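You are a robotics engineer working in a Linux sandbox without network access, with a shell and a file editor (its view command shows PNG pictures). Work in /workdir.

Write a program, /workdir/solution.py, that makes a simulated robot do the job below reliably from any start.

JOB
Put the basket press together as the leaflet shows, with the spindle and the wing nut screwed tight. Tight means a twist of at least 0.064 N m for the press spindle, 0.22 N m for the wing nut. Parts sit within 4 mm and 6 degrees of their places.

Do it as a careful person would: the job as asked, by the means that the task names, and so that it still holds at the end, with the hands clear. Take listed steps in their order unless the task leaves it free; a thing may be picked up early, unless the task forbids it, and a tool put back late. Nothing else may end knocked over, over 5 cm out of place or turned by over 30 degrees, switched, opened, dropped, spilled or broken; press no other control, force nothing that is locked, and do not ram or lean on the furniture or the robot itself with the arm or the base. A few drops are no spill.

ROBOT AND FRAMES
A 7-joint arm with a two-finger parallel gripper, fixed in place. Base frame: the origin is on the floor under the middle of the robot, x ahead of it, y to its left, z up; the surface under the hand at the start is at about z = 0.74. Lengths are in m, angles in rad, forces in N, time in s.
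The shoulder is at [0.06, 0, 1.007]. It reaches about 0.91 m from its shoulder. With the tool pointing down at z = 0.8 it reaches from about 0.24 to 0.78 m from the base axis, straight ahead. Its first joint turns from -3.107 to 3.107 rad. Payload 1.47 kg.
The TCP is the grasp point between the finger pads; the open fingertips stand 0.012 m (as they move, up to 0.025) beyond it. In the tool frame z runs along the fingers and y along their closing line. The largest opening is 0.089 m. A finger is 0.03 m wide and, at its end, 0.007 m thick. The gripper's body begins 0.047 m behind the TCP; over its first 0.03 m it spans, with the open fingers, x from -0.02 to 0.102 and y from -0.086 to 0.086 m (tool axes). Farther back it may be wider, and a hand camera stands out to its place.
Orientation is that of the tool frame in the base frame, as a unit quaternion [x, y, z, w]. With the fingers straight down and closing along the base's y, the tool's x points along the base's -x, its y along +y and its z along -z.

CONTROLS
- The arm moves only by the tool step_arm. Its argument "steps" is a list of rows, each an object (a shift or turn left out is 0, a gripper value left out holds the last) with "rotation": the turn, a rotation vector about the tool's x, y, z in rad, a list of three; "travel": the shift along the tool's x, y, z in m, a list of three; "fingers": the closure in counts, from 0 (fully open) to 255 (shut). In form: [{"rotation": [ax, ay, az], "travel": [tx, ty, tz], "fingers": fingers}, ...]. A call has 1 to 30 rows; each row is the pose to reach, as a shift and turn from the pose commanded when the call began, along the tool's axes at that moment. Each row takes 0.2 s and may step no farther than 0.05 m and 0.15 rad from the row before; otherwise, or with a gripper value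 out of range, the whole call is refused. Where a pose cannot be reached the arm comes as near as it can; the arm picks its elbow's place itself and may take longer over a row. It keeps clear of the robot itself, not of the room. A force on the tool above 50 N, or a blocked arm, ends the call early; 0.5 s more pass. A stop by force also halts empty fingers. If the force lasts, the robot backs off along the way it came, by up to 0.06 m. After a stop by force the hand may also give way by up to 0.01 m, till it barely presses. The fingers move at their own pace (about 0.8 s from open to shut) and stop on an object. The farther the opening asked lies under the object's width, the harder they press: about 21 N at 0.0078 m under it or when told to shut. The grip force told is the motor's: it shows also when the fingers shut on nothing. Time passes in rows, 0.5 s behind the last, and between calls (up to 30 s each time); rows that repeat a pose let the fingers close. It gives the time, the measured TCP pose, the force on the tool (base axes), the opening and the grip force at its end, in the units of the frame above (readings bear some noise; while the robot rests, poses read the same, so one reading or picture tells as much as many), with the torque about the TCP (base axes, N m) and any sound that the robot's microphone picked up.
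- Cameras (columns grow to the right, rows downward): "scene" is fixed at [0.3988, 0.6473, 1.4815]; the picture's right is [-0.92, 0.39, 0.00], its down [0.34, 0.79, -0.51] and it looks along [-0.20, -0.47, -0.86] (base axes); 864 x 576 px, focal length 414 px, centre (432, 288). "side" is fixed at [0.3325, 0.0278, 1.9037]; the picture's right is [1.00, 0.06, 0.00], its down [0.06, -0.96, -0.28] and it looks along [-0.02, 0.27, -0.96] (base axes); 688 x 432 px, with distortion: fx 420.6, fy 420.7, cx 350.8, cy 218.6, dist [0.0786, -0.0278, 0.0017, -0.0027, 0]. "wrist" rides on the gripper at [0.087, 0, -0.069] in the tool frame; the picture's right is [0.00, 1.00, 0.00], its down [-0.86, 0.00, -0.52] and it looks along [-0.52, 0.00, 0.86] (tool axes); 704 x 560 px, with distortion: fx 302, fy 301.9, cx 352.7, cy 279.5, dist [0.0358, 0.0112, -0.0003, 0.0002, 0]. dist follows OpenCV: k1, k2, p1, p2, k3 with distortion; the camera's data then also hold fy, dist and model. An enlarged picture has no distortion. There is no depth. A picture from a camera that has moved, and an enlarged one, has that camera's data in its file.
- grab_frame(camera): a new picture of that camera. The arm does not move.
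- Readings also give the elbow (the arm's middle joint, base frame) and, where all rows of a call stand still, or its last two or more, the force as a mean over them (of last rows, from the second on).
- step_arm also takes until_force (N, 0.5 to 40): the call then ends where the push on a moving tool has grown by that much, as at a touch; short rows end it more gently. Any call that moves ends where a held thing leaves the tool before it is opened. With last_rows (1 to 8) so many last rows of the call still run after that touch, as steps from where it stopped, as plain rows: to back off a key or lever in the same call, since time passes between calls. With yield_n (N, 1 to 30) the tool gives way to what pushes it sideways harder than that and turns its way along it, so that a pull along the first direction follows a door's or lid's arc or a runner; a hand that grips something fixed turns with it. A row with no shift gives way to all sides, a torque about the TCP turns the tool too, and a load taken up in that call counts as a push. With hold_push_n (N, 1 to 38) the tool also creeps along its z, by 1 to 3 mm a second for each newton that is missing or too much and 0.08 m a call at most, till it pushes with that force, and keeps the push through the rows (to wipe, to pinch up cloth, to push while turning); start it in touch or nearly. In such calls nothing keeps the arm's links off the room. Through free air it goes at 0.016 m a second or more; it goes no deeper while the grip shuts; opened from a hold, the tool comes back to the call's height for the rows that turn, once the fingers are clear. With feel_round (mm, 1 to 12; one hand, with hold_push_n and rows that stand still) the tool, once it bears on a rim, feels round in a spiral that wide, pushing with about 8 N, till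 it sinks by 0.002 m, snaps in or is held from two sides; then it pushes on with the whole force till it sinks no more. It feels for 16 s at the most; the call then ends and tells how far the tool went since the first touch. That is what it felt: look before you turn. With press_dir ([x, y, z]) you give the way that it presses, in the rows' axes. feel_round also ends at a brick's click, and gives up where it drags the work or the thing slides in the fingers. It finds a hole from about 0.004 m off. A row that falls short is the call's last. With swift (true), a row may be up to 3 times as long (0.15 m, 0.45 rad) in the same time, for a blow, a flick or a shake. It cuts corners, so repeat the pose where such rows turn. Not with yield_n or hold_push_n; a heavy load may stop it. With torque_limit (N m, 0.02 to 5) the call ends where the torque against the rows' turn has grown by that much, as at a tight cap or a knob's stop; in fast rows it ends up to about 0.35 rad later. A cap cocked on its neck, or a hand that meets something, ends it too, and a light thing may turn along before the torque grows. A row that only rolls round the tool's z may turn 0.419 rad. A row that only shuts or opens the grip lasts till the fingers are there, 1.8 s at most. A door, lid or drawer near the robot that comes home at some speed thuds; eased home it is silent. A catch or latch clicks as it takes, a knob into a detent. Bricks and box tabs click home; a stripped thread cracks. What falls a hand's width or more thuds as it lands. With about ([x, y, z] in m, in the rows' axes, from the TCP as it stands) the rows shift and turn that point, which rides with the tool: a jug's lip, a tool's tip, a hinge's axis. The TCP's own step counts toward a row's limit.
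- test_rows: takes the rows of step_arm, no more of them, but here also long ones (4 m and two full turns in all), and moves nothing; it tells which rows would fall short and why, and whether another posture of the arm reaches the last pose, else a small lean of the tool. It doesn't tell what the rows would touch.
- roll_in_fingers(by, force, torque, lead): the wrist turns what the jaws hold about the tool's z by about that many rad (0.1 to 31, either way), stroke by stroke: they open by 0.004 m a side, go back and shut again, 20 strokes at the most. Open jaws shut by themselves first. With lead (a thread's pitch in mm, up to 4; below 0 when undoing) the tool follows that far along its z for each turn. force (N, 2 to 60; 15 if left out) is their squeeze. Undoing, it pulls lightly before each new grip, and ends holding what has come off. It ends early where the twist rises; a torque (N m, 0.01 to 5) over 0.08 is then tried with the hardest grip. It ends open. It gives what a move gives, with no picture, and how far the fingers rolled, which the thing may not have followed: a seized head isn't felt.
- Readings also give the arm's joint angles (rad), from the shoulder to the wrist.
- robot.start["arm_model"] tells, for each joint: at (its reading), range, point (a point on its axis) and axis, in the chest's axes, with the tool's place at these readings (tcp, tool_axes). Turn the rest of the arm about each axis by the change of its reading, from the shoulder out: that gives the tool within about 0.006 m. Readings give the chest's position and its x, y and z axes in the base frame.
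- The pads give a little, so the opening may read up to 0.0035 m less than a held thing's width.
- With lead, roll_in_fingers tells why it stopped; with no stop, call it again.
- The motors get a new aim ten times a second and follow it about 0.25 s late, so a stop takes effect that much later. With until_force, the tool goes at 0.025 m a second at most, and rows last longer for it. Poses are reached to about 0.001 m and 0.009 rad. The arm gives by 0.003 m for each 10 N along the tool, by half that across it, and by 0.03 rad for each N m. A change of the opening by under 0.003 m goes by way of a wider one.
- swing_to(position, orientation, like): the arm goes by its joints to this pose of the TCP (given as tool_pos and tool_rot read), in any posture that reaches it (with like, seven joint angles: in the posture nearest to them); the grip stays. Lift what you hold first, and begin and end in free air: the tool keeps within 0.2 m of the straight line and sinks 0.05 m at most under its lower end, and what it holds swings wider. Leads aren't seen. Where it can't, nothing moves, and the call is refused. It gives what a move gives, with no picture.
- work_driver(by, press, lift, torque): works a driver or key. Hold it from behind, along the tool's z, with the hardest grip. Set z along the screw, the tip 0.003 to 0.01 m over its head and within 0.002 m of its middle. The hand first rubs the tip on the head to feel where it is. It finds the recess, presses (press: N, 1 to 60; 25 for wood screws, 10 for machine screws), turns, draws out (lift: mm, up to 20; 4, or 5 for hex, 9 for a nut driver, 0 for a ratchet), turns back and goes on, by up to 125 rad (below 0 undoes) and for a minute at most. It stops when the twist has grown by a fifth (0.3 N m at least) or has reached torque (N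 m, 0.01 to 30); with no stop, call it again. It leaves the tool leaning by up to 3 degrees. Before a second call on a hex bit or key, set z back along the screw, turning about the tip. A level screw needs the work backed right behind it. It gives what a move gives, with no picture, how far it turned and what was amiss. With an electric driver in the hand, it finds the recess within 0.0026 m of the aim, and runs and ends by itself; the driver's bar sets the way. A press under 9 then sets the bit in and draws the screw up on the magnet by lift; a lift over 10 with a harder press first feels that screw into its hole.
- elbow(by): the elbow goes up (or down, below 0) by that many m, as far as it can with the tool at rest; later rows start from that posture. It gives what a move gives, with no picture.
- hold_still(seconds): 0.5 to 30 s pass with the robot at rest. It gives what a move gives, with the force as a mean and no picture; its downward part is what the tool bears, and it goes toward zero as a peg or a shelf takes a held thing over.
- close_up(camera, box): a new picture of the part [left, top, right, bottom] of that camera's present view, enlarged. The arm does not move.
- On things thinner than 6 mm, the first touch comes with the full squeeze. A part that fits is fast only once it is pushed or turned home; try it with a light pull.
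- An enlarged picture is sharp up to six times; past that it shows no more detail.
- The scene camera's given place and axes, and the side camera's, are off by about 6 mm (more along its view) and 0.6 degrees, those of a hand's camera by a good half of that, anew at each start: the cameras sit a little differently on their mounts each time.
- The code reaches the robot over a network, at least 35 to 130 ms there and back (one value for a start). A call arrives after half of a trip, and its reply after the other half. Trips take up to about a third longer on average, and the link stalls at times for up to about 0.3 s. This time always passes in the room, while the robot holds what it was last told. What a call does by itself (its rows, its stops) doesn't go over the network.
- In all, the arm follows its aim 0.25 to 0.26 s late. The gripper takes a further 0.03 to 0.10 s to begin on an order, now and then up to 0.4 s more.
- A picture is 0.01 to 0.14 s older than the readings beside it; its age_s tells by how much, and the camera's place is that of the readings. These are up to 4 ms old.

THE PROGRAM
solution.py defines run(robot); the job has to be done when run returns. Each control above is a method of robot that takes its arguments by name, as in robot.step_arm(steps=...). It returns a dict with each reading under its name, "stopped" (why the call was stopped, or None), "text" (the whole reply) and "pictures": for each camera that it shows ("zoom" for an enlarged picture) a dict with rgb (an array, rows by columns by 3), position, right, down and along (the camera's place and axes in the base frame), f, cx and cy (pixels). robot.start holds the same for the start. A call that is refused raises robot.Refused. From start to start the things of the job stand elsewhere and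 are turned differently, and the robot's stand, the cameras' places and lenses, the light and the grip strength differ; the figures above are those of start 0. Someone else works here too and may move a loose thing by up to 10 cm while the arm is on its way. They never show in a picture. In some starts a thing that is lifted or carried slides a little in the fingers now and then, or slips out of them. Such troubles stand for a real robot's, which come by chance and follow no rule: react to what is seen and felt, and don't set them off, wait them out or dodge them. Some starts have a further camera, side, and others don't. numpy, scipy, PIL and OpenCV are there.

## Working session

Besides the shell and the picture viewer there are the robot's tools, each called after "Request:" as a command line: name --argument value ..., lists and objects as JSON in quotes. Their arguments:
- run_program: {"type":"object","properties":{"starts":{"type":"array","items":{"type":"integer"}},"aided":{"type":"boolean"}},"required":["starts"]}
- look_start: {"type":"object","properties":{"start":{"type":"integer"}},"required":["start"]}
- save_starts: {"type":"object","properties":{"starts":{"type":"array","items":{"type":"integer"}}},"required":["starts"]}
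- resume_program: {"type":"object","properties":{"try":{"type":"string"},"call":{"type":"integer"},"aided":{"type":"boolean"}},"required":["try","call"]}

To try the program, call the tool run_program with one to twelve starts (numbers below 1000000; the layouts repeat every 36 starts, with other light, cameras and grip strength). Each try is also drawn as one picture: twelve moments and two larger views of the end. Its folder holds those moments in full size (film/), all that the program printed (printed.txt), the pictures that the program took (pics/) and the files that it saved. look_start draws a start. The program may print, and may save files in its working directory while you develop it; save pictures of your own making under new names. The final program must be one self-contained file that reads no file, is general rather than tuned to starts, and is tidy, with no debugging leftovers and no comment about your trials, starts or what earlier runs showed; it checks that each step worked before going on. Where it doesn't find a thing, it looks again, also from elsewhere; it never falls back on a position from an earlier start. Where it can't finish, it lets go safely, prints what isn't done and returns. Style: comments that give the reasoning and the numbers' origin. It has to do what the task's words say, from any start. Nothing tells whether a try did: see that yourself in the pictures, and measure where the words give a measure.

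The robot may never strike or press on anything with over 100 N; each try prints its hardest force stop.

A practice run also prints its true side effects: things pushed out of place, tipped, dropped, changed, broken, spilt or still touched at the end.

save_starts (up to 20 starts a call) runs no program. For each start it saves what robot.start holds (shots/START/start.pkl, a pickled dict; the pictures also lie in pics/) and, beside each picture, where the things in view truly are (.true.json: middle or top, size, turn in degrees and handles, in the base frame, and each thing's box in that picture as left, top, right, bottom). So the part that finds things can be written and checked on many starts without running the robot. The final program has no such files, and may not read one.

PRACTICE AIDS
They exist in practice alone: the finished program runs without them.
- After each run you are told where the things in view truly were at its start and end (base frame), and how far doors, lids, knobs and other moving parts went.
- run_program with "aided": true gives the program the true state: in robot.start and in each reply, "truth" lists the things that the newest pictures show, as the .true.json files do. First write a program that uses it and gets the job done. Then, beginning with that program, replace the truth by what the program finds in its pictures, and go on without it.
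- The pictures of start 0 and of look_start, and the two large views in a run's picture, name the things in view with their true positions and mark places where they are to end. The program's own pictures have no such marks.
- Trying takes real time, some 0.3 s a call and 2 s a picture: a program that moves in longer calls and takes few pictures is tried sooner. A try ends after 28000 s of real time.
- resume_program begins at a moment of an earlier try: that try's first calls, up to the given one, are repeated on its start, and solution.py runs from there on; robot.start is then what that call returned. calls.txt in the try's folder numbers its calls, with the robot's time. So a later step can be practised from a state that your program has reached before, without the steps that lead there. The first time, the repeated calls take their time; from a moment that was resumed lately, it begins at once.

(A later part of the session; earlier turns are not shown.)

```bash
cd /workdir/dev/src; cat 40_bench.py 50_arm.py
```

```text
# ---------------------------------------------------------------------------
# What stands where
# ---------------------------------------------------------------------------

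class Thing:
    """A part, the rack or the stand.

    seat is its pose in its base (a thing, the arm, or None for the table), depth how far it sticks in there.
    """

    def __init__(self, name, shape):
        self.name, self.shape = name, shape
        self.put(None)

    @property
    def known(self):
        return self.seat is not None and (not isinstance(self.base, Thing) or self.base.known)

    @property
    def pose(self):
        return self.seat if self.base is None else self.base.pose @ self.seat

    def put(self, seat, base=None, depth=0.0):
        self.seat, self.base, self.depth = seat, base, depth


SEATED_PLAY = [0.0015, 0.0015, 0.003, 0.03, 0.03, 0.03]        # how far a part in its seat may well be off
VOXEL = 5 * CELL


def by_shoulder(shape, T, views):
    """A fallen stave looks alike from both ends but for its shoulder: turn T to where that shows."""
    edges = shape.edges
    marks = edges[(edges[:, 2] > shape.height - 0.001) & (abs(edges[:, 0] + 0.044) < 0.0055)]
    shifts = np.outer(np.linspace(-0.002, 0.002, 9), T[:3, 0])
    ends = [T, T @ spin(PI)]
    scores = [sum(agreement(view, moved(marks, end), shifts, 0).sum(1) for view in views).max() for end in ends]
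    log('ends', len(marks), len(views), *scores)  #dev
    return ends[np.argmax(scores)]


def by_taper(T, views):
    """A fallen spindle looks alike from both ends but for its taper: turn T so. views show the end ahead and the other."""
    shifts = np.array(list(itertools.product(*[spaced(-0.008, 0.008, 0.00025)] * 2, [0])))
    ends = [T @ spin(angle) @ pose((SPINDLE_LENGTH / 2, 0, FALLEN_SPINDLE.height / 2)) for angle in (0, PI)]
    ahead, behind = (np.subtract(*(agreement(view, moved(spindle_end(taper), end), shifts, 0).mean(1).max()
                                   for taper in (TAPER, CHAMFER))) for end, view in zip(ends, views))
    log('taper', ahead, behind)  #dev
    return T @ spin(PI * (ahead > behind))


def ways_to_lie(thing):
    """The shapes that a thing may have on the table. The spindle can't stand by itself."""
    standing = thing.shape.standing
    return [shape for shape in (standing, *FALLEN) if shape.standing is standing and shape is not SPINDLE]


class Bench:
    """All that is known of the table: the kit, and the room that other things take up."""

    def __init__(self):
        self.pan, self.rack, self.stand = Thing('pan', PAN), Thing('rack', RACK), Thing('stand', STAND)
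        self.disc, self.hoop = Thing('drain disc', DISC), Thing('hoop', HOOP)
        self.follower, self.spindle = Thing('follower', FOLLOWER), Thing('spindle', SPINDLE)
        self.washer, self.nut = Thing('washer', WASHER), Thing('wing nut', NUT)
        self.blocks = [Thing('block', BLOCK) for _ in range(2)]
        self.staves = [Thing('stave', STAVE) for _ in RACK_HOLES]
        for stave, hole in zip(self.staves, RACK_HOLES):
            stave.put(pose((*hole, RACK_FLOOR)), self.rack, RACK_TOP - RACK_FLOOR)
        self.spindle.put(pose(STAND_FLOOR * UP), self.stand, STAND_TOP - STAND_FLOOR)
        # Large things first: once they are found, their colour can't be taken for a smaller one's.
        self.things = [self.pan, self.rack, self.follower, self.stand, self.hoop, self.disc, self.nut, self.washer,
                       *self.blocks, self.spindle, *self.staves]
        self.tint = self.table = self.room = None

    def within(self, thing):
        return [other for other in self.things if other.base is thing]

    def solids(self, *but):
        return joined(thing.shape.solids.at(thing.pose) for thing in self.things
                      if thing.known and thing not in but and thing.base not in but)

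    def whole(self, thing):
        """The shape of a thing with all that it holds."""
        shape = copy.copy(thing.shape)
        for part in self.within(thing):
            shape.solids = shape.solids + part.shape.solids.at(part.seat)
            shape.edges = np.vstack([shape.edges, moved(part.shape.edges, part.seat)])
            shape.flanks = [*shape.flanks, *(flank + part.seat[2, 3] * np.array([0, 1, 0, 1])
                                             for flank in part.shape.flanks)]
        return shape

    def fit(self, thing, T, views, within, rise=0.0):
        """The best pose near T of a thing that stands on the table, and its support."""
        shape, others = self.whole(thing), self.solids(thing)
        seen = edges_in(views, shape, T, others)
        views = [view for view, _ in sorted(seen, key=lambda pair: -len(pair[1]) * pair[0].scale(T[:3, 3]))[:3]]
        turns = shape.period / 2 if thing is self.nut else min(within / shape.radius, shape.period / 2)
        T = search(shape, T, views, others, [within, within, 0, 0, 0, turns])
        if rise:
            T = search(shape, T, views, others, [0.006, 0.006, rise, 0, 0, 0])
        free = [0.004, 0.004, rise, 0, 0, turns]
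        if shape.standing is STAVE and thing.shape in FALLEN:
            T = by_shoulder(shape, refine(shape, T, views, others, free)[0], views)
        return refine(shape, T, views, others, free)

    def fit_held(self, thing, view, hold):
        """The pose of a held part that reaches so far into the fingers, and its support.

        Between the pads it can slide down and swing about the closing line; the nut can also turn on its hub.
        A slide toward the camera would hardly show, so none is looked for.
        """
        T, shape, others = view.tool @ thing.seat, thing.shape, self.solids(thing)
        jaws, swing = upright(view.pinch, np.arctan2(view.tool[1, 1], view.tool[0, 1]) - PI / 2), 0.3
        if thing is self.nut:
            T, swing = search(shape, T, [view], others, [0, 0, 0, 0, 0, 0.6], T), 0.6
        slid = search(shape, T, [view], others, [0, 0, (-hold, 0.008), 0, 0, 0], jaws, 0.001)
        swung = search(shape, T, [view], others, [0, 0, (-hold, 0.008), 0, swing, 0], jaws)
        swung = search(shape, swung, [view], others, [0, 0, 0.004, 0, 0.04, 0], jaws, 0.001)
        return likeliest([refine(shape, start, [view], others, [0.001, 0.001, 0.003, 0.01, 0.05, 0.01], jaws, 0.002)
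                          for start in (T, slid, swung)], 0.03)

    def fit_seated(self, thing, views, turns=0.0):
        """The pose of a part that was set into its seat, and its support. It may have stuck higher up, or askew."""
        T, shape, others = thing.pose, thing.shape, self.solids(thing)
        T = search(shape, T, views, others, [0, 0, 0, 0, 0, turns])
        stuck = search(shape, T, views, others, [0, 0, (0.004, np.clip(thing.depth, 0.02, 0.06)), 0, 0, 0], step=0.001)
        askew = search(shape, T, views, others, [0, 0, (0.002, 0.02), 0.14, 0.14, 0])
        return likeliest([refine(shape, start, views, others, SEATED_PLAY) for start in (T, stuck, askew)], 0.06)

    def by_spout(self, T, views):
        """The pan looks the same every 30 degrees but for its spout: turn T to where that shows red."""
        spout = list(itertools.product((0.112, 0.118), (-0.008, 0, 0.008), [0.052]))
        return max((T @ spin(k * PI / 6) for k in range(12)), key=lambda T: sum(
            sample(colours_of(view, self.tint)['red'], view.pixels(apply(T, spout))).sum() for view in views))

    def likely(self):
        """Weights for the map's cells: once the table is known, what seems to lie off it counts for less."""
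        if self.table is None:
            return 1
        top = cv2.morphologyEx((self.table > 0).astype('u1'), cv2.MORPH_CLOSE, np.ones((5, 5)))
        return cv2.resize(0.5 + 0.5 * top, (len(MAP_Y), len(MAP_X)))

    def best_match(self, thing, views):
        """The likeliest pose of a thing all over these views and its support; None and 0 if nothing will do."""
        others, best, most = self.solids(thing), (None, 0), 0
        # It can't be where a heavy thing is; a light one it may have pushed aside.
        heavy = joined(one.shape.solids.at(one.pose) for one in (self.pan, self.rack, self.stand)
                       if one.known and one is not thing)
        for score, T in candidates(thing.shape, views, self.tint, others, self.likely()):
            T, support = self.fit(thing, T, views, 0.01)
            if thing is self.pan:
                T = search(PAN, T, views, others, [0.002, 0.002, 0, 0, 0, PI / 12])
                T, support = self.fit(thing, self.by_spout(T, views), views, 0.004)
            log('cand', round(thing.shape.height, 3), score, support, T[:2, 3], yaw_of(T)) if thing.shape.standing in (STAVE, SPINDLE) and support > 0.3 else None  #dev
            if support > thing.shape.sure and support + score > most and heavy.gap(thing.shape.solids.at(T)) > -0.004:
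                best, most = (T, support), support + score
        return best

    def alike(self, thing, shape):
        """The solids of the other things that have this shape's colour."""
        return joined(other.shape.solids.at(other.pose) for other in self.things
                      if other is not thing and other.shape.colour == shape.colour)

    def patches(self, thing, views):
        """Points within reach at which one of these views shows a patch of the thing's colour, the likeliest first."""
        found = [match for shape in ways_to_lie(thing) for view in views
                 for match in candidates(shape, [view], self.tint, self.alike(thing, shape), self.likely())]
        points = []
        for _, T in sorted(found, key=lambda match: 0.7 * apart(match[1], thing.pose) - match[0]):
            if polar(T[:3, 3])[0] < 0.78 and all(length(T[:3, 3] - point) > 0.08 for point in points):
                points.append(T[:3, 3])
        return points

    def on_top(self, shape, T, others):
        poses = (at_height(T, z) for z in TABLE + np.arange(0, 0.2, 0.003))
        return next((one for one in poses if others.gap(shape.solids.at(one)) > -0.003), T)

    def best_aslant(self, thing, views):
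        """Like best_match, for a thing that has fallen onto another, in two near views from opposite sides."""
        shape, others, best = thing.shape, self.solids(thing), (None, 0)
        found = [match for z in TABLE + np.arange(0, 0.08, 0.012)
                 for match in candidates(shape, views, self.tint, self.alike(thing, shape), self.likely(), z, 1)]
        starts = [T for _, T in sorted(found, key=lambda match: -match[0])[:3]]
        # Colour tells little of the height of a tall thing, so it is also tried on top of what is there.
        for T in starts + [self.on_top(shape, T, others) for T in starts[:2]]:
            yaw = 0.15 if shape.period else 0
            for ranges, step in ([0.008, 0.008, 0.008, 0.5, 0.5, yaw], 0.004), ([0.003] * 3 + [0.15, 0.1, yaw], 0.0015):
                T = search(shape, T, views, others, ranges, T @ pose(shape.height / 2 * UP), step)
            T, support = refine(shape, T, views, others, [0.003] * 3 + [0.1, 0.1, yaw], T)
            if shape.standing is STAVE and shape in FALLEN:
                T, support = refine(shape, by_shoulder(shape, T, views), views, others, [0.003] * 3 + [0.1] * 3, T)
            solids = shape.solids.at(T)
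            gap = min(others.gap(solids), solids.skin[:, 2].min() - TABLE)
            log('aslant', round(shape.height, 3), support, gap, T[:3, 3], np.degrees(rotvec(turn(2, -yaw_of(T)) @ T[:3, :3])), yaw_of(T))  #dev
            if support > max(best[1], shape.sure) and abs(gap) < 0.005:        # it rests on something
                best = T, support
        return best

    def spot(self, thing, views, aslant=False):
        """Look for a thing, standing or fallen. Sets its shape and pose and tells whether it was found."""
        before, matches = thing.shape, {}
        for shape in ways_to_lie(thing):
            thing.shape = shape
            matches[shape] = self.best_aslant(thing, views) if aslant else self.best_match(thing, views)
        shape = max(matches, key=lambda shape: matches[shape][1])
        T, support = matches[shape]
        thing.shape = shape if support else before
        if support:
            thing.put(T)
        return support > 0

    def calibrate(self, views):
        """How the camera sits on its mount: so that views from all sides agree on the pan."""
        first, marks = self.pan.pose, PAN.edges[::12, :3]
        fits = [(view, *self.fit(self.pan, first, [view], 0.02, rise=0.016)) for view in views]
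        fits = [(view, view.pixels(apply(T, marks))) for view, T, support in fits if support > SURE]
        if len(fits) < 4:
            return None

        def placed(x):
            return first @ upright((x[6], x[7], 0), x[8])

        def misses(x):
            for view in views:
                view.correct(x[:6])
            return np.concatenate([view.pixels(apply(placed(x), marks)) - pixels for view, pixels in fits]).ravel()

        x = least_squares(misses, np.zeros(9), x_scale=0.01, loss='soft_l1').x
        error = x[:6].copy()
        T, support = refine(PAN, placed(x), [view for view, _ in fits], Solids(), [0.003, 0.003, 0, 0, 0, 0.03],
                            error=error)
        for view in views:
            view.correct(error)
        self.pan.put(self.by_spout(T, views))
        return error if support > SURE else None

    def take_tint(self, views):
        """The table's tint, from all round the pan."""
        around = apply(self.pan.pose, np.vstack([circle(radius, 0)[:, :3] for radius in (0.14, 0.16, 0.18)]))
        pixels = [(view, view.pixels(around)) for view in views]
        self.tint = np.median(np.vstack([sample(view.image, u)[view.shows(u), 1:] for view, u in pixels]), 0)
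        for view in views:
            view.colours = None

    def map_room(self, views):
        """Whatever stands on the table and is no part of the kit: the room through which no view sees either."""
        kit = self.solids()
        heights = TABLE + np.arange(0.005, 0.45, VOXEL)
        voxels = np.stack(np.meshgrid(MAP_X[::5], MAP_Y[::5], heights, indexing='ij'), -1)
        free, seen = False, False
        for view in views:
            colours = colours_of(view, self.tint)
            table = cv2.medianBlur((colours['bare'] > 0.5).astype('u1'), 9)      # drops seams and grain
            clear = np.maximum(table, view.mask(kit, int(0.012 * view.scale(self.pan.pose[:3, 3]))) * colours['seen'])
            pixels = view.pixels(voxels.reshape(len(voxels), -1, 3))
            free = free | (sample(clear.astype('f4'), pixels) > 0.5).reshape(voxels.shape[:3])
            seen = seen | (sample(colours['seen'], view.pixels(voxels[:, :, 0])) > 0.5)
        bare = map_of(views, self.tint, 'bare', TABLE, kit)[::5, ::5] > 0.5
        _, labels = cv2.connectedComponents(cv2.morphologyEx(bare.astype('u1'), cv2.MORPH_OPEN, np.ones((3, 3))))
        cells = np.argwhere(labels == np.bincount(labels[labels > 0]).argmax())
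        top = np.zeros(bare.shape, 'u1')
        cv2.fillConvexPoly(top, cv2.boxPoints(cv2.minAreaRect(cells[:, ::-1].astype('f4'))).round().astype('i4'), 1)
        # The outermost 4 cm are left out, lest the floor beyond the edge be taken for a thing on the table.
        taken = np.logical_and.accumulate(~free, 2) & (seen & (distance_transform_edt(top) * VOXEL > 0.04))[..., None]
        self.room = (distance_transform_edt(~taken) - 0.5) * VOXEL
        self.table = distance_transform_edt(top * free[..., 0]) * VOXEL

    def room_at(self, points):
        """How far these points are from things that are no part of the kit."""
        return map_coordinates(self.room, ((points - [MAP_X[0], MAP_Y[0], TABLE + 0.005]) / VOXEL).T,
                               order=1, mode='nearest')


# ---------------------------------------------------------------------------
# Moving
# ---------------------------------------------------------------------------

LEAST_SLACK = 0.008     # a fully stretched arm is clumsy
MOST_ROLL = 2.3         # of the hand against the arm: the last joint's 3.1 rad, less what the elbow's swing takes
MOST_LEAN = 1.1


class Mishap(Exception):
    """A step went wrong; it may be tried again."""


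def eased(T, pivot):
    """T, or if the arm can't reach that, T leaning outward about pivot (tool frame) till it can."""
    frame = upright(apply(T, pivot), polar(T[:3, 3])[1])
    for _ in range(100):
        if slack(T) >= LEAST_SLACK:
            break
        T = nudged(T, np.r_[0, 0, 0, 0, -0.008, 0], frame)
    return T


def straight(A, B):
    """Poses close together on the straight way from A to B."""
    step = np.r_[(inverse(A) @ B)[:3, 3], rotvec(inverse(A) @ B)]
    count = int(max(length(step[:3]) / 0.001, length(step[3:]) / 0.01)) + 1
    return [nudged(A, step * k / count, A) for k in range(1, count + 1)]


def swung(corners, pitch):
    """Poses about pitch apart on the way through these corners that the arm's joints like best."""
    path = [corners[0]]
    for a, b in zip(*(map(to_joint_like, some) for some in (corners, corners[1:]))):
        count = int(max(length((b - a)[:3] * [1, max(a[0], b[0]), 1]), 0.25 * length((b - a)[3:])) / pitch) + 1
        path += [from_joint_like(c) for c in np.linspace(a, b, count + 1)[1:]]
    return path


class Arm:
    def __init__(self, robot):
        self.robot = robot
        self.error = np.zeros(6)       # how the camera sits on its mount
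        self.bias = np.zeros(3)        # of the pose readings against the camera's place, by which all is measured
        self.pivot = np.zeros(3)       # the foot of what is held, in the tool frame
        self.read(robot.start)

    def read(self, reply):
        self.reply, self.width = reply, reply['gripper_width']
        self.told = pose(reply['tool_pos'], Rotation.from_quat(reply['tool_rot']).as_matrix())

    def call(self, control, **arguments):
        """Use a control that gives readings. Tells why the call was stopped, if it was."""
        try:
            self.read(getattr(self.robot, control)(**arguments))
        except self.robot.Refused as refusal:
            raise Mishap(str(refusal)) from refusal
        return self.reply.get('stopped')

    @property
    def pose(self):
        return shifted(self.told, self.bias)

    def step(self, rows, **how):
        """Rows as poses in the tool frame."""
        steps = [dict(travel=row[:3, 3].tolist(), rotation=rotvec(row).tolist()) for row in rows]
        return self.call('step_arm', steps=steps, **how)

    def follow(self, path, pace=0.045, **how):
        """Go along a path of close poses, in rows as long as pace and the robot allow."""
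        while path:
            path, rows = straight(self.pose, path[0]) + path[1:], [self.pose]
            while path and len(rows) <= 30:
                T = path.pop(0)
                if not path or not close(rows[-1], path[0], pace, 0.135):
                    rows.append(T)
            if self.step([inverse(rows[0]) @ T for T in rows[1:]], **how):
                return self.reply['stopped']
            if not close(rows[-1], self.pose, 0.015, 0.08):
                return 'the arm fell short'
        return None

    def line(self, *corners, pace=0.02, **how):
        path = [T for A, B in zip((self.pose, *corners), corners) for T in straight(A, B)]
        return self.follow([eased(T, self.pivot) for T in path], pace, **how)

    def lift(self, by, **how):
        return self.line(shifted(self.pose, by * UP), **how)

    def settle(self, T):
        """A move ends 1 to 3 mm off; go after what is left."""
        for _ in range(3):
            left = inverse(self.pose) @ eased(T, self.pivot)
            if length(apply(left, self.pivot) - self.pivot) < 0.0005 and length(rotvec(left)) < 0.006:
                break
            self.line(T)

    def roll(self, angle, lead=0.0, pace=0.41, **how):
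        """Turn about the tool's own z, which may go 0.419 rad a row, and advance by lead for each turn."""
        angles = np.linspace(0, angle, int(abs(angle) / pace) + 2)[1:]
        return self.step([upright(lead * one / (2 * PI) * UP, one) for one in angles], **how)

    def unwind(self):
        """Turn the last joint back to the middle of its range."""
        return self.roll(-self.reply['joint angles'][6])

    def pushing(self, force):
        """The arguments that make a move push straight down with this force."""
        return dict(hold_push_n=force, press_dir=(-self.pose[2, :3]).tolist())

    def press(self, force, **how):
        """Push straight down for a second."""
        return self.step([np.eye(4)] * 5, **self.pushing(force), **how)

    def fingers(self, width):
        counts = int(round(255 * (1 - np.clip(width / OPEN, 0, 1))))
        self.call('step_arm', steps=[dict(fingers=counts)])

    def untangle(self, empty):
        """A wrist that is bent backward may come forward by half a turn of the forearm, and then meets its stop.

        So an empty hand is brought back to the usual posture by the joints, high above everything; a hand
        that holds something only when it has come to that.
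        """
        joints = self.reply['joint angles']
        if (any if empty else all)([abs(joints[4]) > PI / 2, joints[5] < 0.2]):
            self.lift(max(0.01, 1.17 - self.pose[2, 3]))
            heading = polar(self.pose[:3, 3])[1]
            T = hand_pose(cartesian(0.5, heading, 1.2), heading)
            log('swing from', np.array(joints), np.array(self.reply['joint angles']))  #dev
            self.call('swing_to', position=T[:3, 3].tolist(), orientation=Rotation.from_matrix(T[:3, :3]).as_quat().tolist(),
                      like=[heading, 0, 0, 1.6, 0, 1.6, 0])
            log('swung to', np.array(self.reply['joint angles']), self.reply['stopped'])  #dev

    def raise_elbow(self):
        """The arm lets its elbow drift aside, which uses up the wrist's roll and brings the forearm low."""
        if forearm_line(self.pose)[-1, 2] - self.reply['elbow'][2] > 0.025:
            self.call('elbow', by=0.3)

    def look(self, points=None):
        """A picture of the wrist camera, enlarged round these points, or whole."""
        low, high = np.zeros(2), np.array(PICTURE, float)
        if points is not None:
            local = apply(inverse(self.pose @ MOUNT), points)
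            pixels = np.clip(local[:, :2] / np.maximum(local[:, 2:], 0.02) * FOCUS + high / 2, low, high)
            size = high * np.clip(((np.ptp(pixels, axis=0) + 60) / high).max(), 0.4, 1)
            low = np.clip((pixels.min(0) + pixels.max(0) - size) / 2, 0, high - size)
            high = low + size
        reply = self.robot.close_up(camera='wrist', box=[int(edge) for edge in (*low, *high)])
        view = View(reply['pictures']['zoom'], self.width, self.error)
        self.bias = view.tool[:3, 3] - self.told[:3, 3]
        return view
```

```bash
cd /workdir/dev/src; cat 60_plan.py
```

```text
# ---------------------------------------------------------------------------
# Choosing grips and ways
# ---------------------------------------------------------------------------

# seat: the tool in the part's frame; width: of the part there; opening: of the jaws beforehand;
# skew: by so much the part will turn as the jaws close; cost: how much worse it is than the part's best grips.
Grip = collections.namedtuple('Grip', 'seat width opening skew cost', defaults=[0.0, 0.0])
# seat: the part in the frame of base (None: the table); depth: from so far above its seat something guides it;
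# short: it may be let go so far above its seat, and slides down the rest.
Goal = collections.namedtuple('Goal', 'base seat depth short', defaults=[0.0, 0.0])

LET_GO = 0.007      # by so much the jaws open to let go: more than the pads' give, less than the staves' spacing

STRIDE = 0.025      # between the poses at which a way is checked

ALL_ROUND = np.arange(24) * PI / 12
TILTS = np.radians([0, 4, 8, 14, 20, 28, 36, 44, 52, 60])


def grips_at(xy, yaws, width, floor, tilts=(*TILTS, *-TILTS[1:6]), play=0.009, cost=0.0):
    """Grips with the pads on the part at xy, and the fingers' lowest corner at floor above its underside.

    The pads are set by a point 11 mm behind the fingertips, so that a leaning hand too has the part
    well within them. play is the room on each side before they close.
    """
    grips = []
    for yaw, tilt in itertools.product(yaws, tilts):
        T = hand_pose((*xy, floor + 0.011 * np.cos(tilt) + 0.015 * abs(np.sin(tilt))), yaw, tilt)
        grips.append(Grip(T @ pose((0.011 - fingertip(width)) * UP), width, width + 2 * play, cost=cost))
    return grips


def wall_grips(radius, width, floor):
    """Grips across a round wall; its curve adds to the width that flat pads meet."""
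    return [grip for angle in ALL_ROUND for grip in grips_at(
        radius * level(angle)[:2], [angle - PI / 2, angle + PI / 2], width + 0.015 ** 2 / (2 * radius), floor)]


def raising_grips(shape):
    """For a fallen part: aslant, so that the hand leans the other way once it stands; mid-way, lest it swing."""
    ways = [(0, [0.65, 0.78, 0.9])]
    if shape.standing is STAVE:        # from this side, the long spindle would point at the camera and hide its foot
        ways.append((PI, [-0.49]))
    return [grip for x in (0, -0.015) for yaw, tilts in ways
            for grip in grips_at((x, 0), [yaw], shape.width, 0.002, tilts, play=0.007)]


# Each part is taken as low as the fingers may go, both where it stands and where it belongs.
GRIPS = {
    DISC: grips_at((0, 0), ALL_ROUND, 0.028, 0.005),
    # Low down, the fingers' links pass a neighbour only if they are set off from it; between two they must stay above.
    STAVE: [grip for x, floor, cost in ((0.004, 0.048, 0), (-0.004, 0.048, 0), (0, 0.069, 0.4))
            for grip in grips_at((x, 0), [0, PI], 0.012, floor, cost=cost)],
    # By an ear; with the ring behind the fingers, the camera sees little of it.
    HOOP: [grip for ear, yaw, cost in ((-1, 0, 0), (1, PI, 0), (-1, PI, 0.5), (1, 0, 0.5))
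           for grip in grips_at((ear * 0.0865, 0), [yaw], 0.014, 0.002, cost=cost)],
    FOLLOWER: grips_at((0, 0), ALL_ROUND, 0.042, 0.054),
    SPINDLE: grips_at((0, 0), ALL_ROUND, 0.016, 0.14),
    BLOCK: grips_at((0, 0), ALL_ROUND, 0.052, 0.003),
    WASHER: grips_at((0, 0), ALL_ROUND, 0.038, 0.002),
    # Higher up than might be: the nearer the pads are to its mouth, the more a small miss of the spindle tips it.
    NUT: grips_at((0, 0), [0, PI], 0.030, 0.012),
    **{shape: raising_grips(shape) for shape in FALLEN},
}
# Good enough to bring a part to a better place, though not to fit it.
FETCHING = {
    **{shape: [grip for x in (0, -0.02, 0.02, -0.04, 0.04)
               for grip in grips_at((x, 0), [0, PI], shape.width, 0.002, play=0.005, cost=10 * abs(x))] for shape in FALLEN},
    HOOP: wall_grips(0.0667, 0.003, 0.002),
    NUT: [grip._replace(opening=OPEN, skew=skew, cost=0.1 * abs(skew))
          for grip in GRIPS[NUT] for skew in (-0.9, -0.6, -0.3, 0.3, 0.6, 0.9)],
}
# No grips, but the lower corner of the shut fingertips on the disc's plate: that reaches 4 cm farther than for its hub.
DRAGGING = [Grip(hand_pose(-0.044 * level(yaw) + 0.005 * UP, yaw, tilt) @ pose((0.015, 0, -fingertip(0))), 0, 0)
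            for yaw in ALL_ROUND for tilt in TILTS[-4:]]


def pose_of(goal):
    return goal.seat if goal.base is None else goal.base.pose @ goal.seat


def strain(T, rise):
    """How ill it suits the arm to work at T and up to rise above it; infinite if it can't."""
    lean, roll = PI - lean_of(T), abs(roll_of(T))
    spare = min(slack(T), slack(shifted(T, rise * UP)))
    if spare < LEAST_SLACK or roll > MOST_ROLL or lean > MOST_LEAN or polar(wrist_of(T))[0] < 0.12:
        return np.inf
    return lean + 0.03 * roll ** 2 + 0.1 * ramp(-spare, -0.025, -LEAST_SLACK)


def clearances(bench, kit, hand, T):
    """How far the hand at T and the forearm keep from the kit, and from other things."""
    hand, forearm = hand.at(T), forearm_line(T)
    return (min(kit.gap(hand), kit.distance(forearm).min() - 0.06, forearm[:, 2].min() - TABLE - 0.055),
            min(bench.room_at(hand.skin).min(), bench.room_at(forearm).min() - 0.06))


def way_to(bench, kit, hand, pivot, start, end, laden):
    """Corners of a way up, across and down: the lowest on which all keeps well clear, if need be nearer the robot."""
    # No way can keep farther from other things than its ends do.
    allowed = np.array([0, max(0, 0.035 - min(clearances(bench, kit, hand, T)[1] for T in (start, end)))])

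    def clear(T, floor=TABLE):
        T = eased(T, pivot)
        return min(*(allowed + clearances(bench, kit, hand, T)), apply(T, hand.skin)[:, 2].min() - floor)

    best, most, lowest = None, -np.inf, max(start[2, 3], end[2, 3])
    for top, inward in itertools.product(lowest + np.arange(0, max(0.01, 1.2 - lowest), STRIDE), (0, 0.06, 0.13)):
        a, b = (to_joint_like(at_height(T, top)) for T in (start, end))
        corners = [a + share * (b - a) for share in (0, 0.15, 0.85, 1)]
        for corner in corners[1:3]:
            corner[0] = min(corner[0], max(0.4, corner[0] - inward))
        across, least = swung([from_joint_like(corner) for corner in corners], STRIDE), np.inf
        for T in across:
            least = min(least, clear(T))
            if least < most + 0.003:
                break
        else:
            best, most = across, least
        if most > 0.018:
            break
    if laden:
        # A part that is carried low has not far to fall: climb only for what is in the way, a stride ahead, at 45 degrees.
        heights, top = [start[2, 3]], best[0][2, 3]
        for T in best:
            heights.append(next((z for z in np.arange(heights[-1], top, 0.01)
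                                 if clear(at_height(T, z), TABLE + 0.02) > STRIDE), top))
        ahead = np.r_[heights[2:], top]
        best = [at_height(T, (ahead[k:] - STRIDE * np.arange(len(ahead) - k)).max()) for k, T in enumerate(best)]
    return [start, *best, end]


def free_spots(bench, thing, keep_off=None):
    """Goals on bare table, as far from all else and as easy to reach as may be."""
    kit, body = bench.solids(thing), 0.7 * thing.shape.radius      # ears and wings can be turned to where there is room
    cells = np.stack(np.meshgrid(MAP_X[::5], MAP_Y[::5], [TABLE], indexing='ij'), -1)[bench.table > body + 0.025, 0]
    reach = length(cells[:, :2] - SHOULDER[:2])
    room = np.minimum(kit.distance(cells + 0.01 * UP), bench.room_at(cells)) - body
    score = np.minimum(room, 0.1) - 0.5 * np.maximum(reach - 0.6, 0)
    usable = (reach > 0.33) & (reach < 0.74) & (room > 0.012)
    if keep_off:
        usable &= length(cells - keep_off.pose[:3, 3]) > 0.25       # so far back even a leaning hand passes above
    spots = []
    while len(spots) < 6 and usable.any():
        spots.append(cells[np.where(usable, score, -np.inf).argmax()])
        usable &= length(cells - spots[-1]) > 0.05
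    seats = [upright(spot, yaw) for spot in spots for yaw in ALL_ROUND[::2]]
    return [Goal(None, seat) for seat in seats if kit.gap(thing.shape.solids.at(seat)) > 0.008]


class Plan:
    """Chooses how to move a part, as things stand or as if some were not there."""

    def __init__(self, bench, thing, *absent):
        self.bench, self.thing, self.kit = bench, thing, bench.solids(thing, *absent)
        self.known = {}

    def once(self, function, T, *more):
        key = (function, np.round(T, 4).tobytes(), *more)
            self.known[key] = function(T, *more)

    def crowding(self, T, width):
        """How tight it is for the hand to come down to T; infinite if it would touch the kit or the table.

        Other things are known only roughly, so they make a pose dear but never rule it out.
        """
        if HAND.at(T).skin[:, 2].min() < TABLE + 0.008:
            return np.inf
        hand = HAND + finger_solids(round(width, 3))
        gap, room = np.min([clearances(self.bench, self.kit, hand, shifted(T, rise * UP))
                            for rise in (0, 0.015, 0.04, 0.08)], 0)
        return np.inf if gap < 0.001 else 0.6 * ramp(-gap, -0.012, 0) ** 2 + 3 * ramp(-room, -0.03, 0.03) ** 2

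    def best(self, start, grips, goals, suits=lambda goal: True):
        """The grip and the goal that suit the arm best, or None if none will do. Without a start, the part is held."""
        options, places = [], [shifted(pose_of(goal), goal.short * UP) for goal in goals]
        for grip in grips:
            take = start and pose_of(start) @ spin(grip.skew) @ grip.seat
            first = strain(take, start.depth) + grip.cost if start else 0
            if first < np.inf:
                options += [(first + self.once(strain, place @ grip.seat, goal.depth - goal.short), grip, take, k)
                            for k, (goal, place) in enumerate(zip(goals, places))]
        best, least, suited = None, np.inf, functools.lru_cache(None)(lambda k: suits(goals[k]))
        for cost, grip, take, k in sorted(options, key=lambda option: option[0]):
            if cost >= least:
                break
            if start:
                cost += self.once(self.crowding, take, grip.opening)
            if cost < least:
                cost += self.once(self.crowding, places[k] @ grip.seat, grip.width + LET_GO)
            if cost < least and suited(k):
                best, least = (grip, goals[k]), cost
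        return best

    def can_take(self, place):
        shape = self.thing.shape
        return self.best(place, GRIPS[shape] + FETCHING.get(shape, []), [place])

    def holders(self):
        """The free places in the stand or the rack for a part of this kind."""
        bench, shape = self.bench, self.thing.shape
        if shape.standing is SPINDLE:
            goals = [Goal(bench.stand, upright(STAND_FLOOR * UP, yaw), STAND_TOP - STAND_FLOOR) for yaw in ALL_ROUND]
        else:
            holes = [upright((*hole, RACK_FLOOR), yaw) for hole in RACK_HOLES for yaw in (0, PI)]
            goals = [Goal(bench.rack, hole, RACK_TOP - RACK_FLOOR) for hole in holes
                     if all(apart(hole, other.seat) > 0.01 for other in bench.within(bench.rack))]
        return [goal._replace(seat=goal.seat @ inverse(shape.rest)) for goal in goals]

    def stopovers(self):
        """Places where the part can be set down, to take it anew."""
        return self.holders() if self.thing.shape in (STAVE, SPINDLE) else free_spots(self.bench, self.thing)

    def dragging(self, start):
        """How to slide the disc in to where the hand can reach its hub, if it lies farther off."""
        distance, heading = polar(start.seat[:3, 3])
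        seats = [shifted(start.seat, (0.85 - distance) * level(heading + aside)) for aside in (0, 0.4, -0.4)]
        return distance > 0.86 and self.best(start, DRAGGING, [
            Goal(None, seat) for seat in seats if self.kit.gap(DISC.solids.at(seat)) > 0.003])

    def first_leg(self, goals):
        """A grip and one of these goals; or, where no grip serves both ends, a place on the way to change it."""
        thing, grips = self.thing, GRIPS[self.thing.shape]
        start = Goal(thing.base, thing.seat, thing.depth)
        if thing.shape in FALLEN:          # it is stood up in its holder first
            goals = self.holders()

        def helps(stop):
            return not close(pose_of(stop), thing.pose, 0.02, 0.2) and self.best(stop, grips, goals)

        return (self.best(start, grips, goals)
                or self.best(start, grips + FETCHING.get(thing.shape, []), self.stopovers(), helps)
                or thing.shape is DISC and self.dragging(start))
```

```bash
cd /workdir/dev/src; cat 70_job.py
```

```text
# ---------------------------------------------------------------------------
# Handling a part
# ---------------------------------------------------------------------------

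SAG = 0.015        # room under a carried part, should it slide in the fingers


class GiveUp(Exception):
    """The job can't be finished."""


def expect(stopped):
    if stopped:
        raise Mishap(stopped.split(';')[0])


def believed(shape, T, support, expected):
    """Whether a fit is to be believed. Of a thing that is just where it was expected, less need show."""
    return support > shape.sure or support > 0.7 * shape.sure and close(T, expected, 0.002, 0.02)


class Worker:
    """The arm at the bench: it finds, takes, carries and sets down."""

    def __init__(self, robot):
        self.arm, self.bench = Arm(robot), Bench()
        self.held = self.grip = None
        self.goal = None               # for which the held part was taken
        self.tries = 0                 # at setting it down

    # ----- getting about -----

    def travel(self, T):
        """Through free air to T."""
        arm, hand = self.arm, HAND + finger_solids(round(self.arm.width, 3))
        arm.untangle(empty=not self.held)
        if self.held:
            hand += self.held.shape.solids.at(self.held.seat) + self.held.shape.solids.at(
                inverse(arm.pose) @ shifted(self.held.pose, -SAG * UP))
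        corners = [arm.pose, T]
        if self.bench.room is not None:
            kit = self.bench.solids(*filter(None, [self.held]))
            corners = way_to(self.bench, kit, hand, arm.pivot, arm.pose, T, laden=bool(self.held))
        log('way', *[round(T[2, 3], 2) for T in corners[::3]]) if self.held else None  #dev
        expect(arm.follow([eased(one, arm.pivot) for one in swung(corners, 0.004)], 0.03 if self.held else 0.045))

    def view_from(self, point, roll, tilt, distance, around=0.13):
        """A picture with this point in its middle."""
        bench, T = self.bench, hand_pose(point, polar(point)[1] + roll, tilt)
        for farther in np.arange(0, 0.2, 0.02):
            T = shifted(T, point - apply(T @ MOUNT, (distance + farther) * UP))
            if bench.room is None or min(clearances(bench, bench.solids(), HAND + finger_solids(OPEN), T)) > 0.02:
                break
        self.travel(T)
        return self.arm.look(apply(pose(point), around * DRUM * [1, 1, 0.23]))

    def overview(self, distance, heading, z=1.24):
        """A picture straight down from high above everything."""
        self.travel(hand_pose(cartesian(distance, heading, z - 0.1), heading, 0.52))
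        return self.arm.look()

    def look_at(self, *things):
        """A picture from where the hand is, enlarged round these things."""
        return self.arm.look(np.vstack([thing.shape.solids.at(thing.pose).skin for thing in things if thing]))

    # ----- keeping track -----

    def track(self, thing, view):
        """Bring the pose of a thing on the table up to date. Tells whether the view shows it."""
        T, support = self.bench.fit(thing, thing.pose, [view], 0.005)
        log('track', thing.name, support, 1000 * (T - thing.pose)[:2, 3], wrap(yaw_of(T) - yaw_of(thing.pose)))  #dev
        seen = believed(thing.shape, T, support, thing.pose)
        if seen:
            thing.put(T)
        return seen

    def search_for(self, thing):
        """Look for a thing that isn't where it was: from above that place, then from farther round.

        If it doesn't lie flat on the table, it may have fallen onto something: look closely at what has its colour.
        """
        bench, (distance, heading), views = self.bench, polar(thing.pose[:3, 3]), []
        if not self.held:
            self.arm.fingers(OPEN)             # shut, they cover the middle of the picture
        for nearer, aside in [(0, 0), (0.1, 0.3), (0.1, -0.3), (0.25, 0.7), (0.25, -0.7)]:
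            views.append(self.overview(np.clip(distance - nearer, 0.35, 0.66), heading + aside))
            # In one view, a stave that stands looks much like one that lies.
            if len(views) > (thing in bench.staves) and bench.spot(thing, views[-2:]):
                return True
        return any(bench.spot(thing, [self.view_from(point + 0.02 * UP, roll, 0.2, 0.33) for roll in (1.3, -1.3)], True)
                   for point in bench.patches(thing, views)[:3])

    def find(self, thing):
        if not self.search_for(thing):
            raise GiveUp(f'the {thing.name} is nowhere to be seen')
        if thing.shape is FALLEN_SPINDLE:      # the wing nut finds its thread only from the tapered end
            ends = apply(thing.pose, np.outer([0.5, -0.5], [SPINDLE_LENGTH, 0, 0]))
            thing.put(by_taper(thing.pose, [self.view_from(end, 0.0, 0.5, 0.18, 0.02) for end in ends]))
        log('found', thing.name, thing.pose[:3, 3], yaw_of(thing.pose), round(thing.shape.height, 3))  #dev

    def in_hand(self, view):
        """Bring the seat of the held part up to date. Tells whether the view shows it."""
        thing = self.held
        if thing.shape is SPINDLE and abs(thing.seat[2, 2]) < 0.85:
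            # Held aslant, its upper end is out of sight and a slide looks like a swing; so its way down is only felt.
            return not self.dropped()
        T, support = self.bench.fit_held(thing, view, self.top_of(thing) - self.tips())
        d = inverse(view.tool) @ T @ inverse(thing.seat)  #dev
        log('in hand', thing.name, support, 1000 * d[:3, 3], np.degrees(rotvec(d)), 1000 * self.arm.width)  #dev
        seen = believed(thing.shape, T, support, view.tool @ thing.seat)
        if seen:
            thing.put(inverse(view.tool) @ T, self.arm)
            self.arm.pivot = thing.seat[:3, 3]
        return seen

    def measure(self, thing, views, turns=0.0):
        """Where these views show a part that was set down, and its support."""
        self.track(thing.base, views[-1])
        T, support = self.bench.fit_seated(thing, views, turns)
        log('measure', thing.name, support, 1000 * (T - thing.pose)[:3, 3], np.degrees(rotvec(T @ inverse(thing.pose))))  #dev
        return T, support

    def seated(self, thing):
        """Whether a part sits where it was put, by less than the task allows. If not, find out where it is."""
        views, best, most = [], None, 0
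        for roll in (None, 1.0, -1.0):
            middle = apply(thing.pose, thing.shape.height / 2 * UP)
            views.append(self.view_from(middle, roll, 0.1, 0.26) if roll else self.look_at(thing, thing.base))
            T, support = self.measure(thing, views[-2:])
            if support > most:
                best, most = T, support
            # Two views judge the height better than one, but mustn't overrule it with a much poorer fit.
            if support > max(SURE, most - 0.08) and close(T, thing.pose, 0.0035, 0.08):
                return True
            log('NOT SEATED')  #dev
        if most > SURE:
            thing.put(inverse(thing.base.pose) @ best, thing.base, thing.depth)
        elif believed(thing.shape, T, support, thing.pose):
            return True
        else:
            self.find(thing)
        return False

    # ----- taking -----

    def passing(self, thing, grip):
        """From how far above this grip the fingers pass the part's top."""
        tips = finger_solids(round(grip.opening, 3)).at(spin(grip.skew) @ grip.seat).at(thing.pose).skin[:, 2].min()
        return thing.shape.solids.at(thing.pose).skin[:, 2].max() + 0.006 - tips

    def take(self, thing, grip):
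        """Go to a part, see that it is still there, and grip it."""
        arm, whole, planned = self.arm, thing.base or thing, thing.pose
        T = planned @ spin(grip.skew) @ grip.seat
        arm.fingers(grip.opening)
        self.travel(shifted(T, max(0.07, self.passing(thing, grip) + 0.03) * UP))
        if not self.track(whole, arm.look()):
            self.find(whole)
        elif close(planned, thing.pose, 0.008, 0.3):
            return self.grasp(thing, grip)
        raise Mishap(f'the {whole.name} has moved')

    def grasp(self, thing, grip):
        arm, T = self.arm, thing.pose @ spin(grip.skew) @ grip.seat
        expect(arm.line(shifted(T, self.passing(thing, grip) * UP), T, until_force=6))
        arm.settle(T)
        arm.fingers(grip.width - 0.012)        # 8 mm under the width gives the full squeeze
        log('gripped', 1000 * arm.width, 1000 * (arm.pose - T)[:3, 3], arm.reply['wrist_force'], arm.reply['grip_force'])  #dev
        if not -0.0035 < arm.width - grip.width < 0.002:
            arm.fingers(grip.opening)
            raise Mishap(f'the fingers missed the {thing.name}')

    def drag(self, thing, goal):
        """The fingertips hold on a part a little better than the table does, so under a firm push it goes with them."""
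        arm = self.arm
        arm.press(12)
        arm.line(shifted(arm.pose, (goal.seat - thing.pose)[:3, 3]), pace=0.004, **arm.pushing(12))
        log('dragged', arm.reply['stopped'], arm.reply['wrist_force'], arm.pose[:3, 3])  #dev
        thing.put(goal.seat)
        self.withdraw(thing)
        self.find(thing)

    def pick(self, thing, grip, goal):
        arm, depth = self.arm, thing.depth
        log('take', thing.name, thing.pose[:3, 3], 'pick', to_joint_like(thing.pose @ spin(grip.skew) @ grip.seat), 'place', to_joint_like(pose_of(goal) @ grip.seat), goal.base and goal.base.name)  #dev
        self.take(thing, grip)
        if not grip.width:
            return self.drag(thing, goal)
        seat = inverse(arm.pose) @ thing.pose @ spin(grip.skew)
        seat[1, 3] = inverse(grip.seat)[1, 3]          # the jaws have centred it
        if goal.base:                                  # a fallen part that is to be stood up counts as standing from now on
            rest, thing.shape = thing.shape.rest, thing.shape.standing
            seat, grip, goal = seat @ rest, grip._replace(seat=inverse(rest) @ grip.seat), goal._replace(seat=goal.seat @ rest)
        thing.put(seat, arm)
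        self.held, self.grip, self.goal, self.tries, arm.pivot = thing, grip, goal, 0, seat[:3, 3]
        expect(arm.lift(depth + 0.012, pace=0.008))

    def pick_for(self, thing, goals):
        """Pick a part up for one of these goals; or, if other parts stand in the hand's way, one of those."""
        bench = self.bench
        loose = sorted((other for other in bench.things if other.base is None and other.shape in GRIPS
                        and other is not thing), key=lambda other: apart(other.pose, thing.pose))
        for count in range(len(loose[:3]) + 1):
            leg = Plan(bench, thing, *loose[:count]).first_leg(goals)
            if leg and count:
                other = loose[count - 1]
                leg = Plan(bench, other).first_leg(free_spots(bench, other, keep_off=thing))
            if leg:
                return self.pick(other if count else thing, *leg)
        raise GiveUp(f"the {thing.name} stands where the hand can't take it")

    # ----- setting down -----

    def top_of(self, base):
        return max(thing.shape.solids.at(thing.pose).skin[:, 2].max() for thing in [base, *self.bench.within(base)])

    def tips(self):
        """The height of the fingers' lowest corner."""
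        return finger_solids(round(self.arm.width, 3)).at(self.arm.pose).skin[:, 2].min()

    def hold_at(self, goal, rise):
        """The tool's pose that has the held part so far above its goal."""
        return shifted(pose_of(goal), rise * UP) @ inverse(self.held.seat)

    def goal_for(self, goals):
        """The best of these goals for the part as it sits in the fingers, or else a place to change the grip."""
        plan, grips = Plan(self.bench, self.held), [self.grip._replace(seat=inverse(self.held.seat), skew=0.0)]
        goals = goals if self.goal.base is self.bench.pan else [self.goal]
        leg = plan.best(None, grips, goals) or plan.best(None, grips, plan.stopovers())
        if not leg:
            raise GiveUp(f"the {self.held.name} sits in the fingers so that it can't be set down")
        return leg[1]

    def aim(self, goals):
        """Bring the held part over one of these goals, and see both in one picture."""
        for _ in range(5):
            goal = self.goal_for(goals)
            base, planned = goal.base, self.hold_at(goal, 0)
            top = TABLE + 0.02 if base is None else self.top_of(base)
            self.travel(self.hold_at(goal, top + 0.02 + SAG - pose_of(goal)[2, 3]))
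            view = self.look_at(self.held, base)
            if not self.in_hand(view):
                raise Mishap(f"the {self.held.name} doesn't sit in the fingers as it was taken")
            if base and not self.track(base, view):
                self.find(base)
            elif close(planned, self.hold_at(goal, 0), 0.006, 0.05):
                return goal
        raise Mishap(f"the {self.held.name} and its place don't keep still")

    def above(self, goal):
        """How far the held part is above the height at which it may be let go."""
        return self.held.pose[2, 3] - pose_of(goal)[2, 3] - goal.short

    def steer(self):
        """The nut's round hub swings freely between the pads, so on the spindle it leans to where the hand is off.

        Take that back and go on down. Tells whether it was needed.
        """
        arm, nut = self.arm, self.held
        if not self.in_hand(self.look_at(nut)):
            raise Mishap(f"the {nut.name} doesn't sit in the fingers as it was taken")
        if lean_of(nut.pose) < 0.06:
            return False
        lever = self.tips() + PINCH - nut.pose[2, 3]
        log('steer', np.degrees(lean_of(nut.pose)), 1000 * lever)  #dev
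        T = shifted(arm.pose, 0.002 * UP - lever * nut.pose[:3, 2] * [1, 1, 0])
        arm.settle(T)
        arm.line(shifted(T, -0.015 * UP), pace=0.004, until_force=5)
        return True

    def lower(self, goal, feel):
        """Set the held part into its seat; with feel, it is moved about on the rim till it sinks in."""
        arm = self.arm
        mouth = self.hold_at(goal, goal.depth + 0.004)
        expect(arm.line(mouth, until_force=6))
        arm.settle(mouth)
        mark('mouth', self, goal)  #dev
        # On till it bears, even if it has slid less in the fingers than it seemed to.
        slid = max(0, (self.hold_at(goal, 0) - pose_of(goal) @ self.grip.seat)[2, 3])
        stopped = arm.line(self.hold_at(goal, goal.short - 0.002 if goal.short else -0.004 - slid), pace=0.004, until_force=5)
        log('lowered', bool(stopped), 1000 * self.above(goal), 1000 * (self.held.pose - pose_of(goal))[:2, 3], arm.reply['wrist_force'])  #dev
        for _ in range(8):
            if self.dropped():
                raise Mishap(f'the {self.held.name} has left the fingers')
            if self.held.shape is NUT and goal.base and self.steer():
                continue
            left = self.above(goal)
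            if left < 0.003 or goal.short and left < 0.02:
                return
            # It binds, as the hand is stiff and a little off. Let the hand give way sideways, or open the way by feel.
            arm.press(8, **(dict(feel_round=4) if feel else dict(yield_n=2)))
            log('pushed', arm.reply['stopped'], 1000 * self.above(goal), 1000 * (self.held.pose - pose_of(goal))[:2, 3], arm.reply['wrist_force'])  #dev
            if left - self.above(goal) < 0.002:
                break
        # It may be down all the same, having slid in the fingers; and if it is well guided, it will go on by itself.
        self.in_hand(arm.look())
        if self.above(goal) > max(0.006, goal.depth - 0.045) or lean_of(self.held.pose) > 0.15:
            raise Mishap(f"the {self.held.name} doesn't go down")

    def let_go(self, goal):
        self.arm.fingers(self.grip.width + LET_GO)
        self.held.put(goal.seat, goal.base, goal.depth)
        self.held, self.arm.pivot = None, np.zeros(3)

    def withdraw(self, thing, by=0.03):
        """Up, till the fingertips are so far above this thing."""
        expect(self.arm.lift(max(0.005, self.top_of(thing) + by - self.tips()), pace=0.012))

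    def set_down(self, goals):
        """Put the held part in one of these goals, or else aside. Tells whether it is now in the press."""
        thing = self.held
        self.tries += 1
        goal = self.aim(goals if self.tries <= 3 else [])
        self.lower(goal, feel=self.tries == 3)
        left = max(0, self.above(goal))
        self.let_go(goal)
        self.withdraw(thing, 0.03 + left)
        seated = goal.base and self.seated(thing)
        if not goal.base and not self.track(thing, self.look_at(thing)):
            self.find(thing)
        self.arm.raise_elbow()
        return seated and goal.base is self.bench.pan

    def fit(self, thing, goals):
        """Bring a part to one of these goals, or at least a stage nearer. Tells whether it is there."""
        if any(thing.base is goal.base and np.allclose(thing.seat, goal.seat) for goal in goals):
            return self.seated(thing)          # it was let go or lost right above its place
        if not self.held:
            self.pick_for(thing, goals)
        return self.held and self.set_down(goals if self.held is thing else [])

    # ----- mishaps -----

    def dropped(self):
        """Whether the jaws have shut as far as they were told to, so that nothing is between them."""
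        return self.held and self.arm.width < max(0, self.grip.width - 0.012) + 0.0015

    def recover(self):
        """After a mishap, get the hand clear and find out how things stand."""
        arm, goal, lost = self.arm, self.goal, self.dropped() and self.held
        mark('mishap', self)  #dev
        self.arm.robot.grab_frame(camera='scene')  #dev
        arm.look()  #dev
        if lost:
            if goal.base is self.bench.pan and apart(lost.pose, pose_of(goal)) < 0.015:
                lost.put(goal.seat, goal.base, goal.depth)
            else:
                lost.put(upright((*lost.pose[:2, 3], TABLE), yaw_of(lost.pose)))
            self.held, arm.pivot = None, np.zeros(3)
        elif not self.held and arm.reply['grip_force'] > 3:
            arm.fingers(arm.width + LET_GO)
        arm.lift(0.03, pace=0.008)
        arm.raise_elbow()
        if lost and not lost.base:
            self.find(lost)

    def persist(self, name, step):
        """Repeat a step till it tells that it is done."""
        shaken = False
        for _ in range(14):
            try:
                if shaken:
                    self.recover()
                    shaken = False
                mark('step ' + name, self) if self.bench.room is not None else None  #dev
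                if step():
                    return
            except Mishap as mishap:
                print(f'{name}: {mishap}')
                log('MISHAP', name, mishap, 1000 * self.arm.width, self.arm.pose[:3, 3], self.arm.reply['wrist_force'])  #dev
                shaken = True
        raise GiveUp(f'too many mishaps with {name}')

    def leave(self):
        """Put down what is held, in a free place if that can be done and else where the hand is, and get clear."""
        arm = self.arm
        for _ in range(2):
            with contextlib.suppress(GiveUp, Mishap):
                if self.held and not self.dropped():
                    self.set_down([])
        with contextlib.suppress(Mishap):
            if self.held and not self.dropped():
                arm.lift(TABLE - arm.pose[2, 3], until_force=4)
            arm.fingers(arm.width + 2 * LET_GO)
            arm.lift(0.1, pace=0.012)
```

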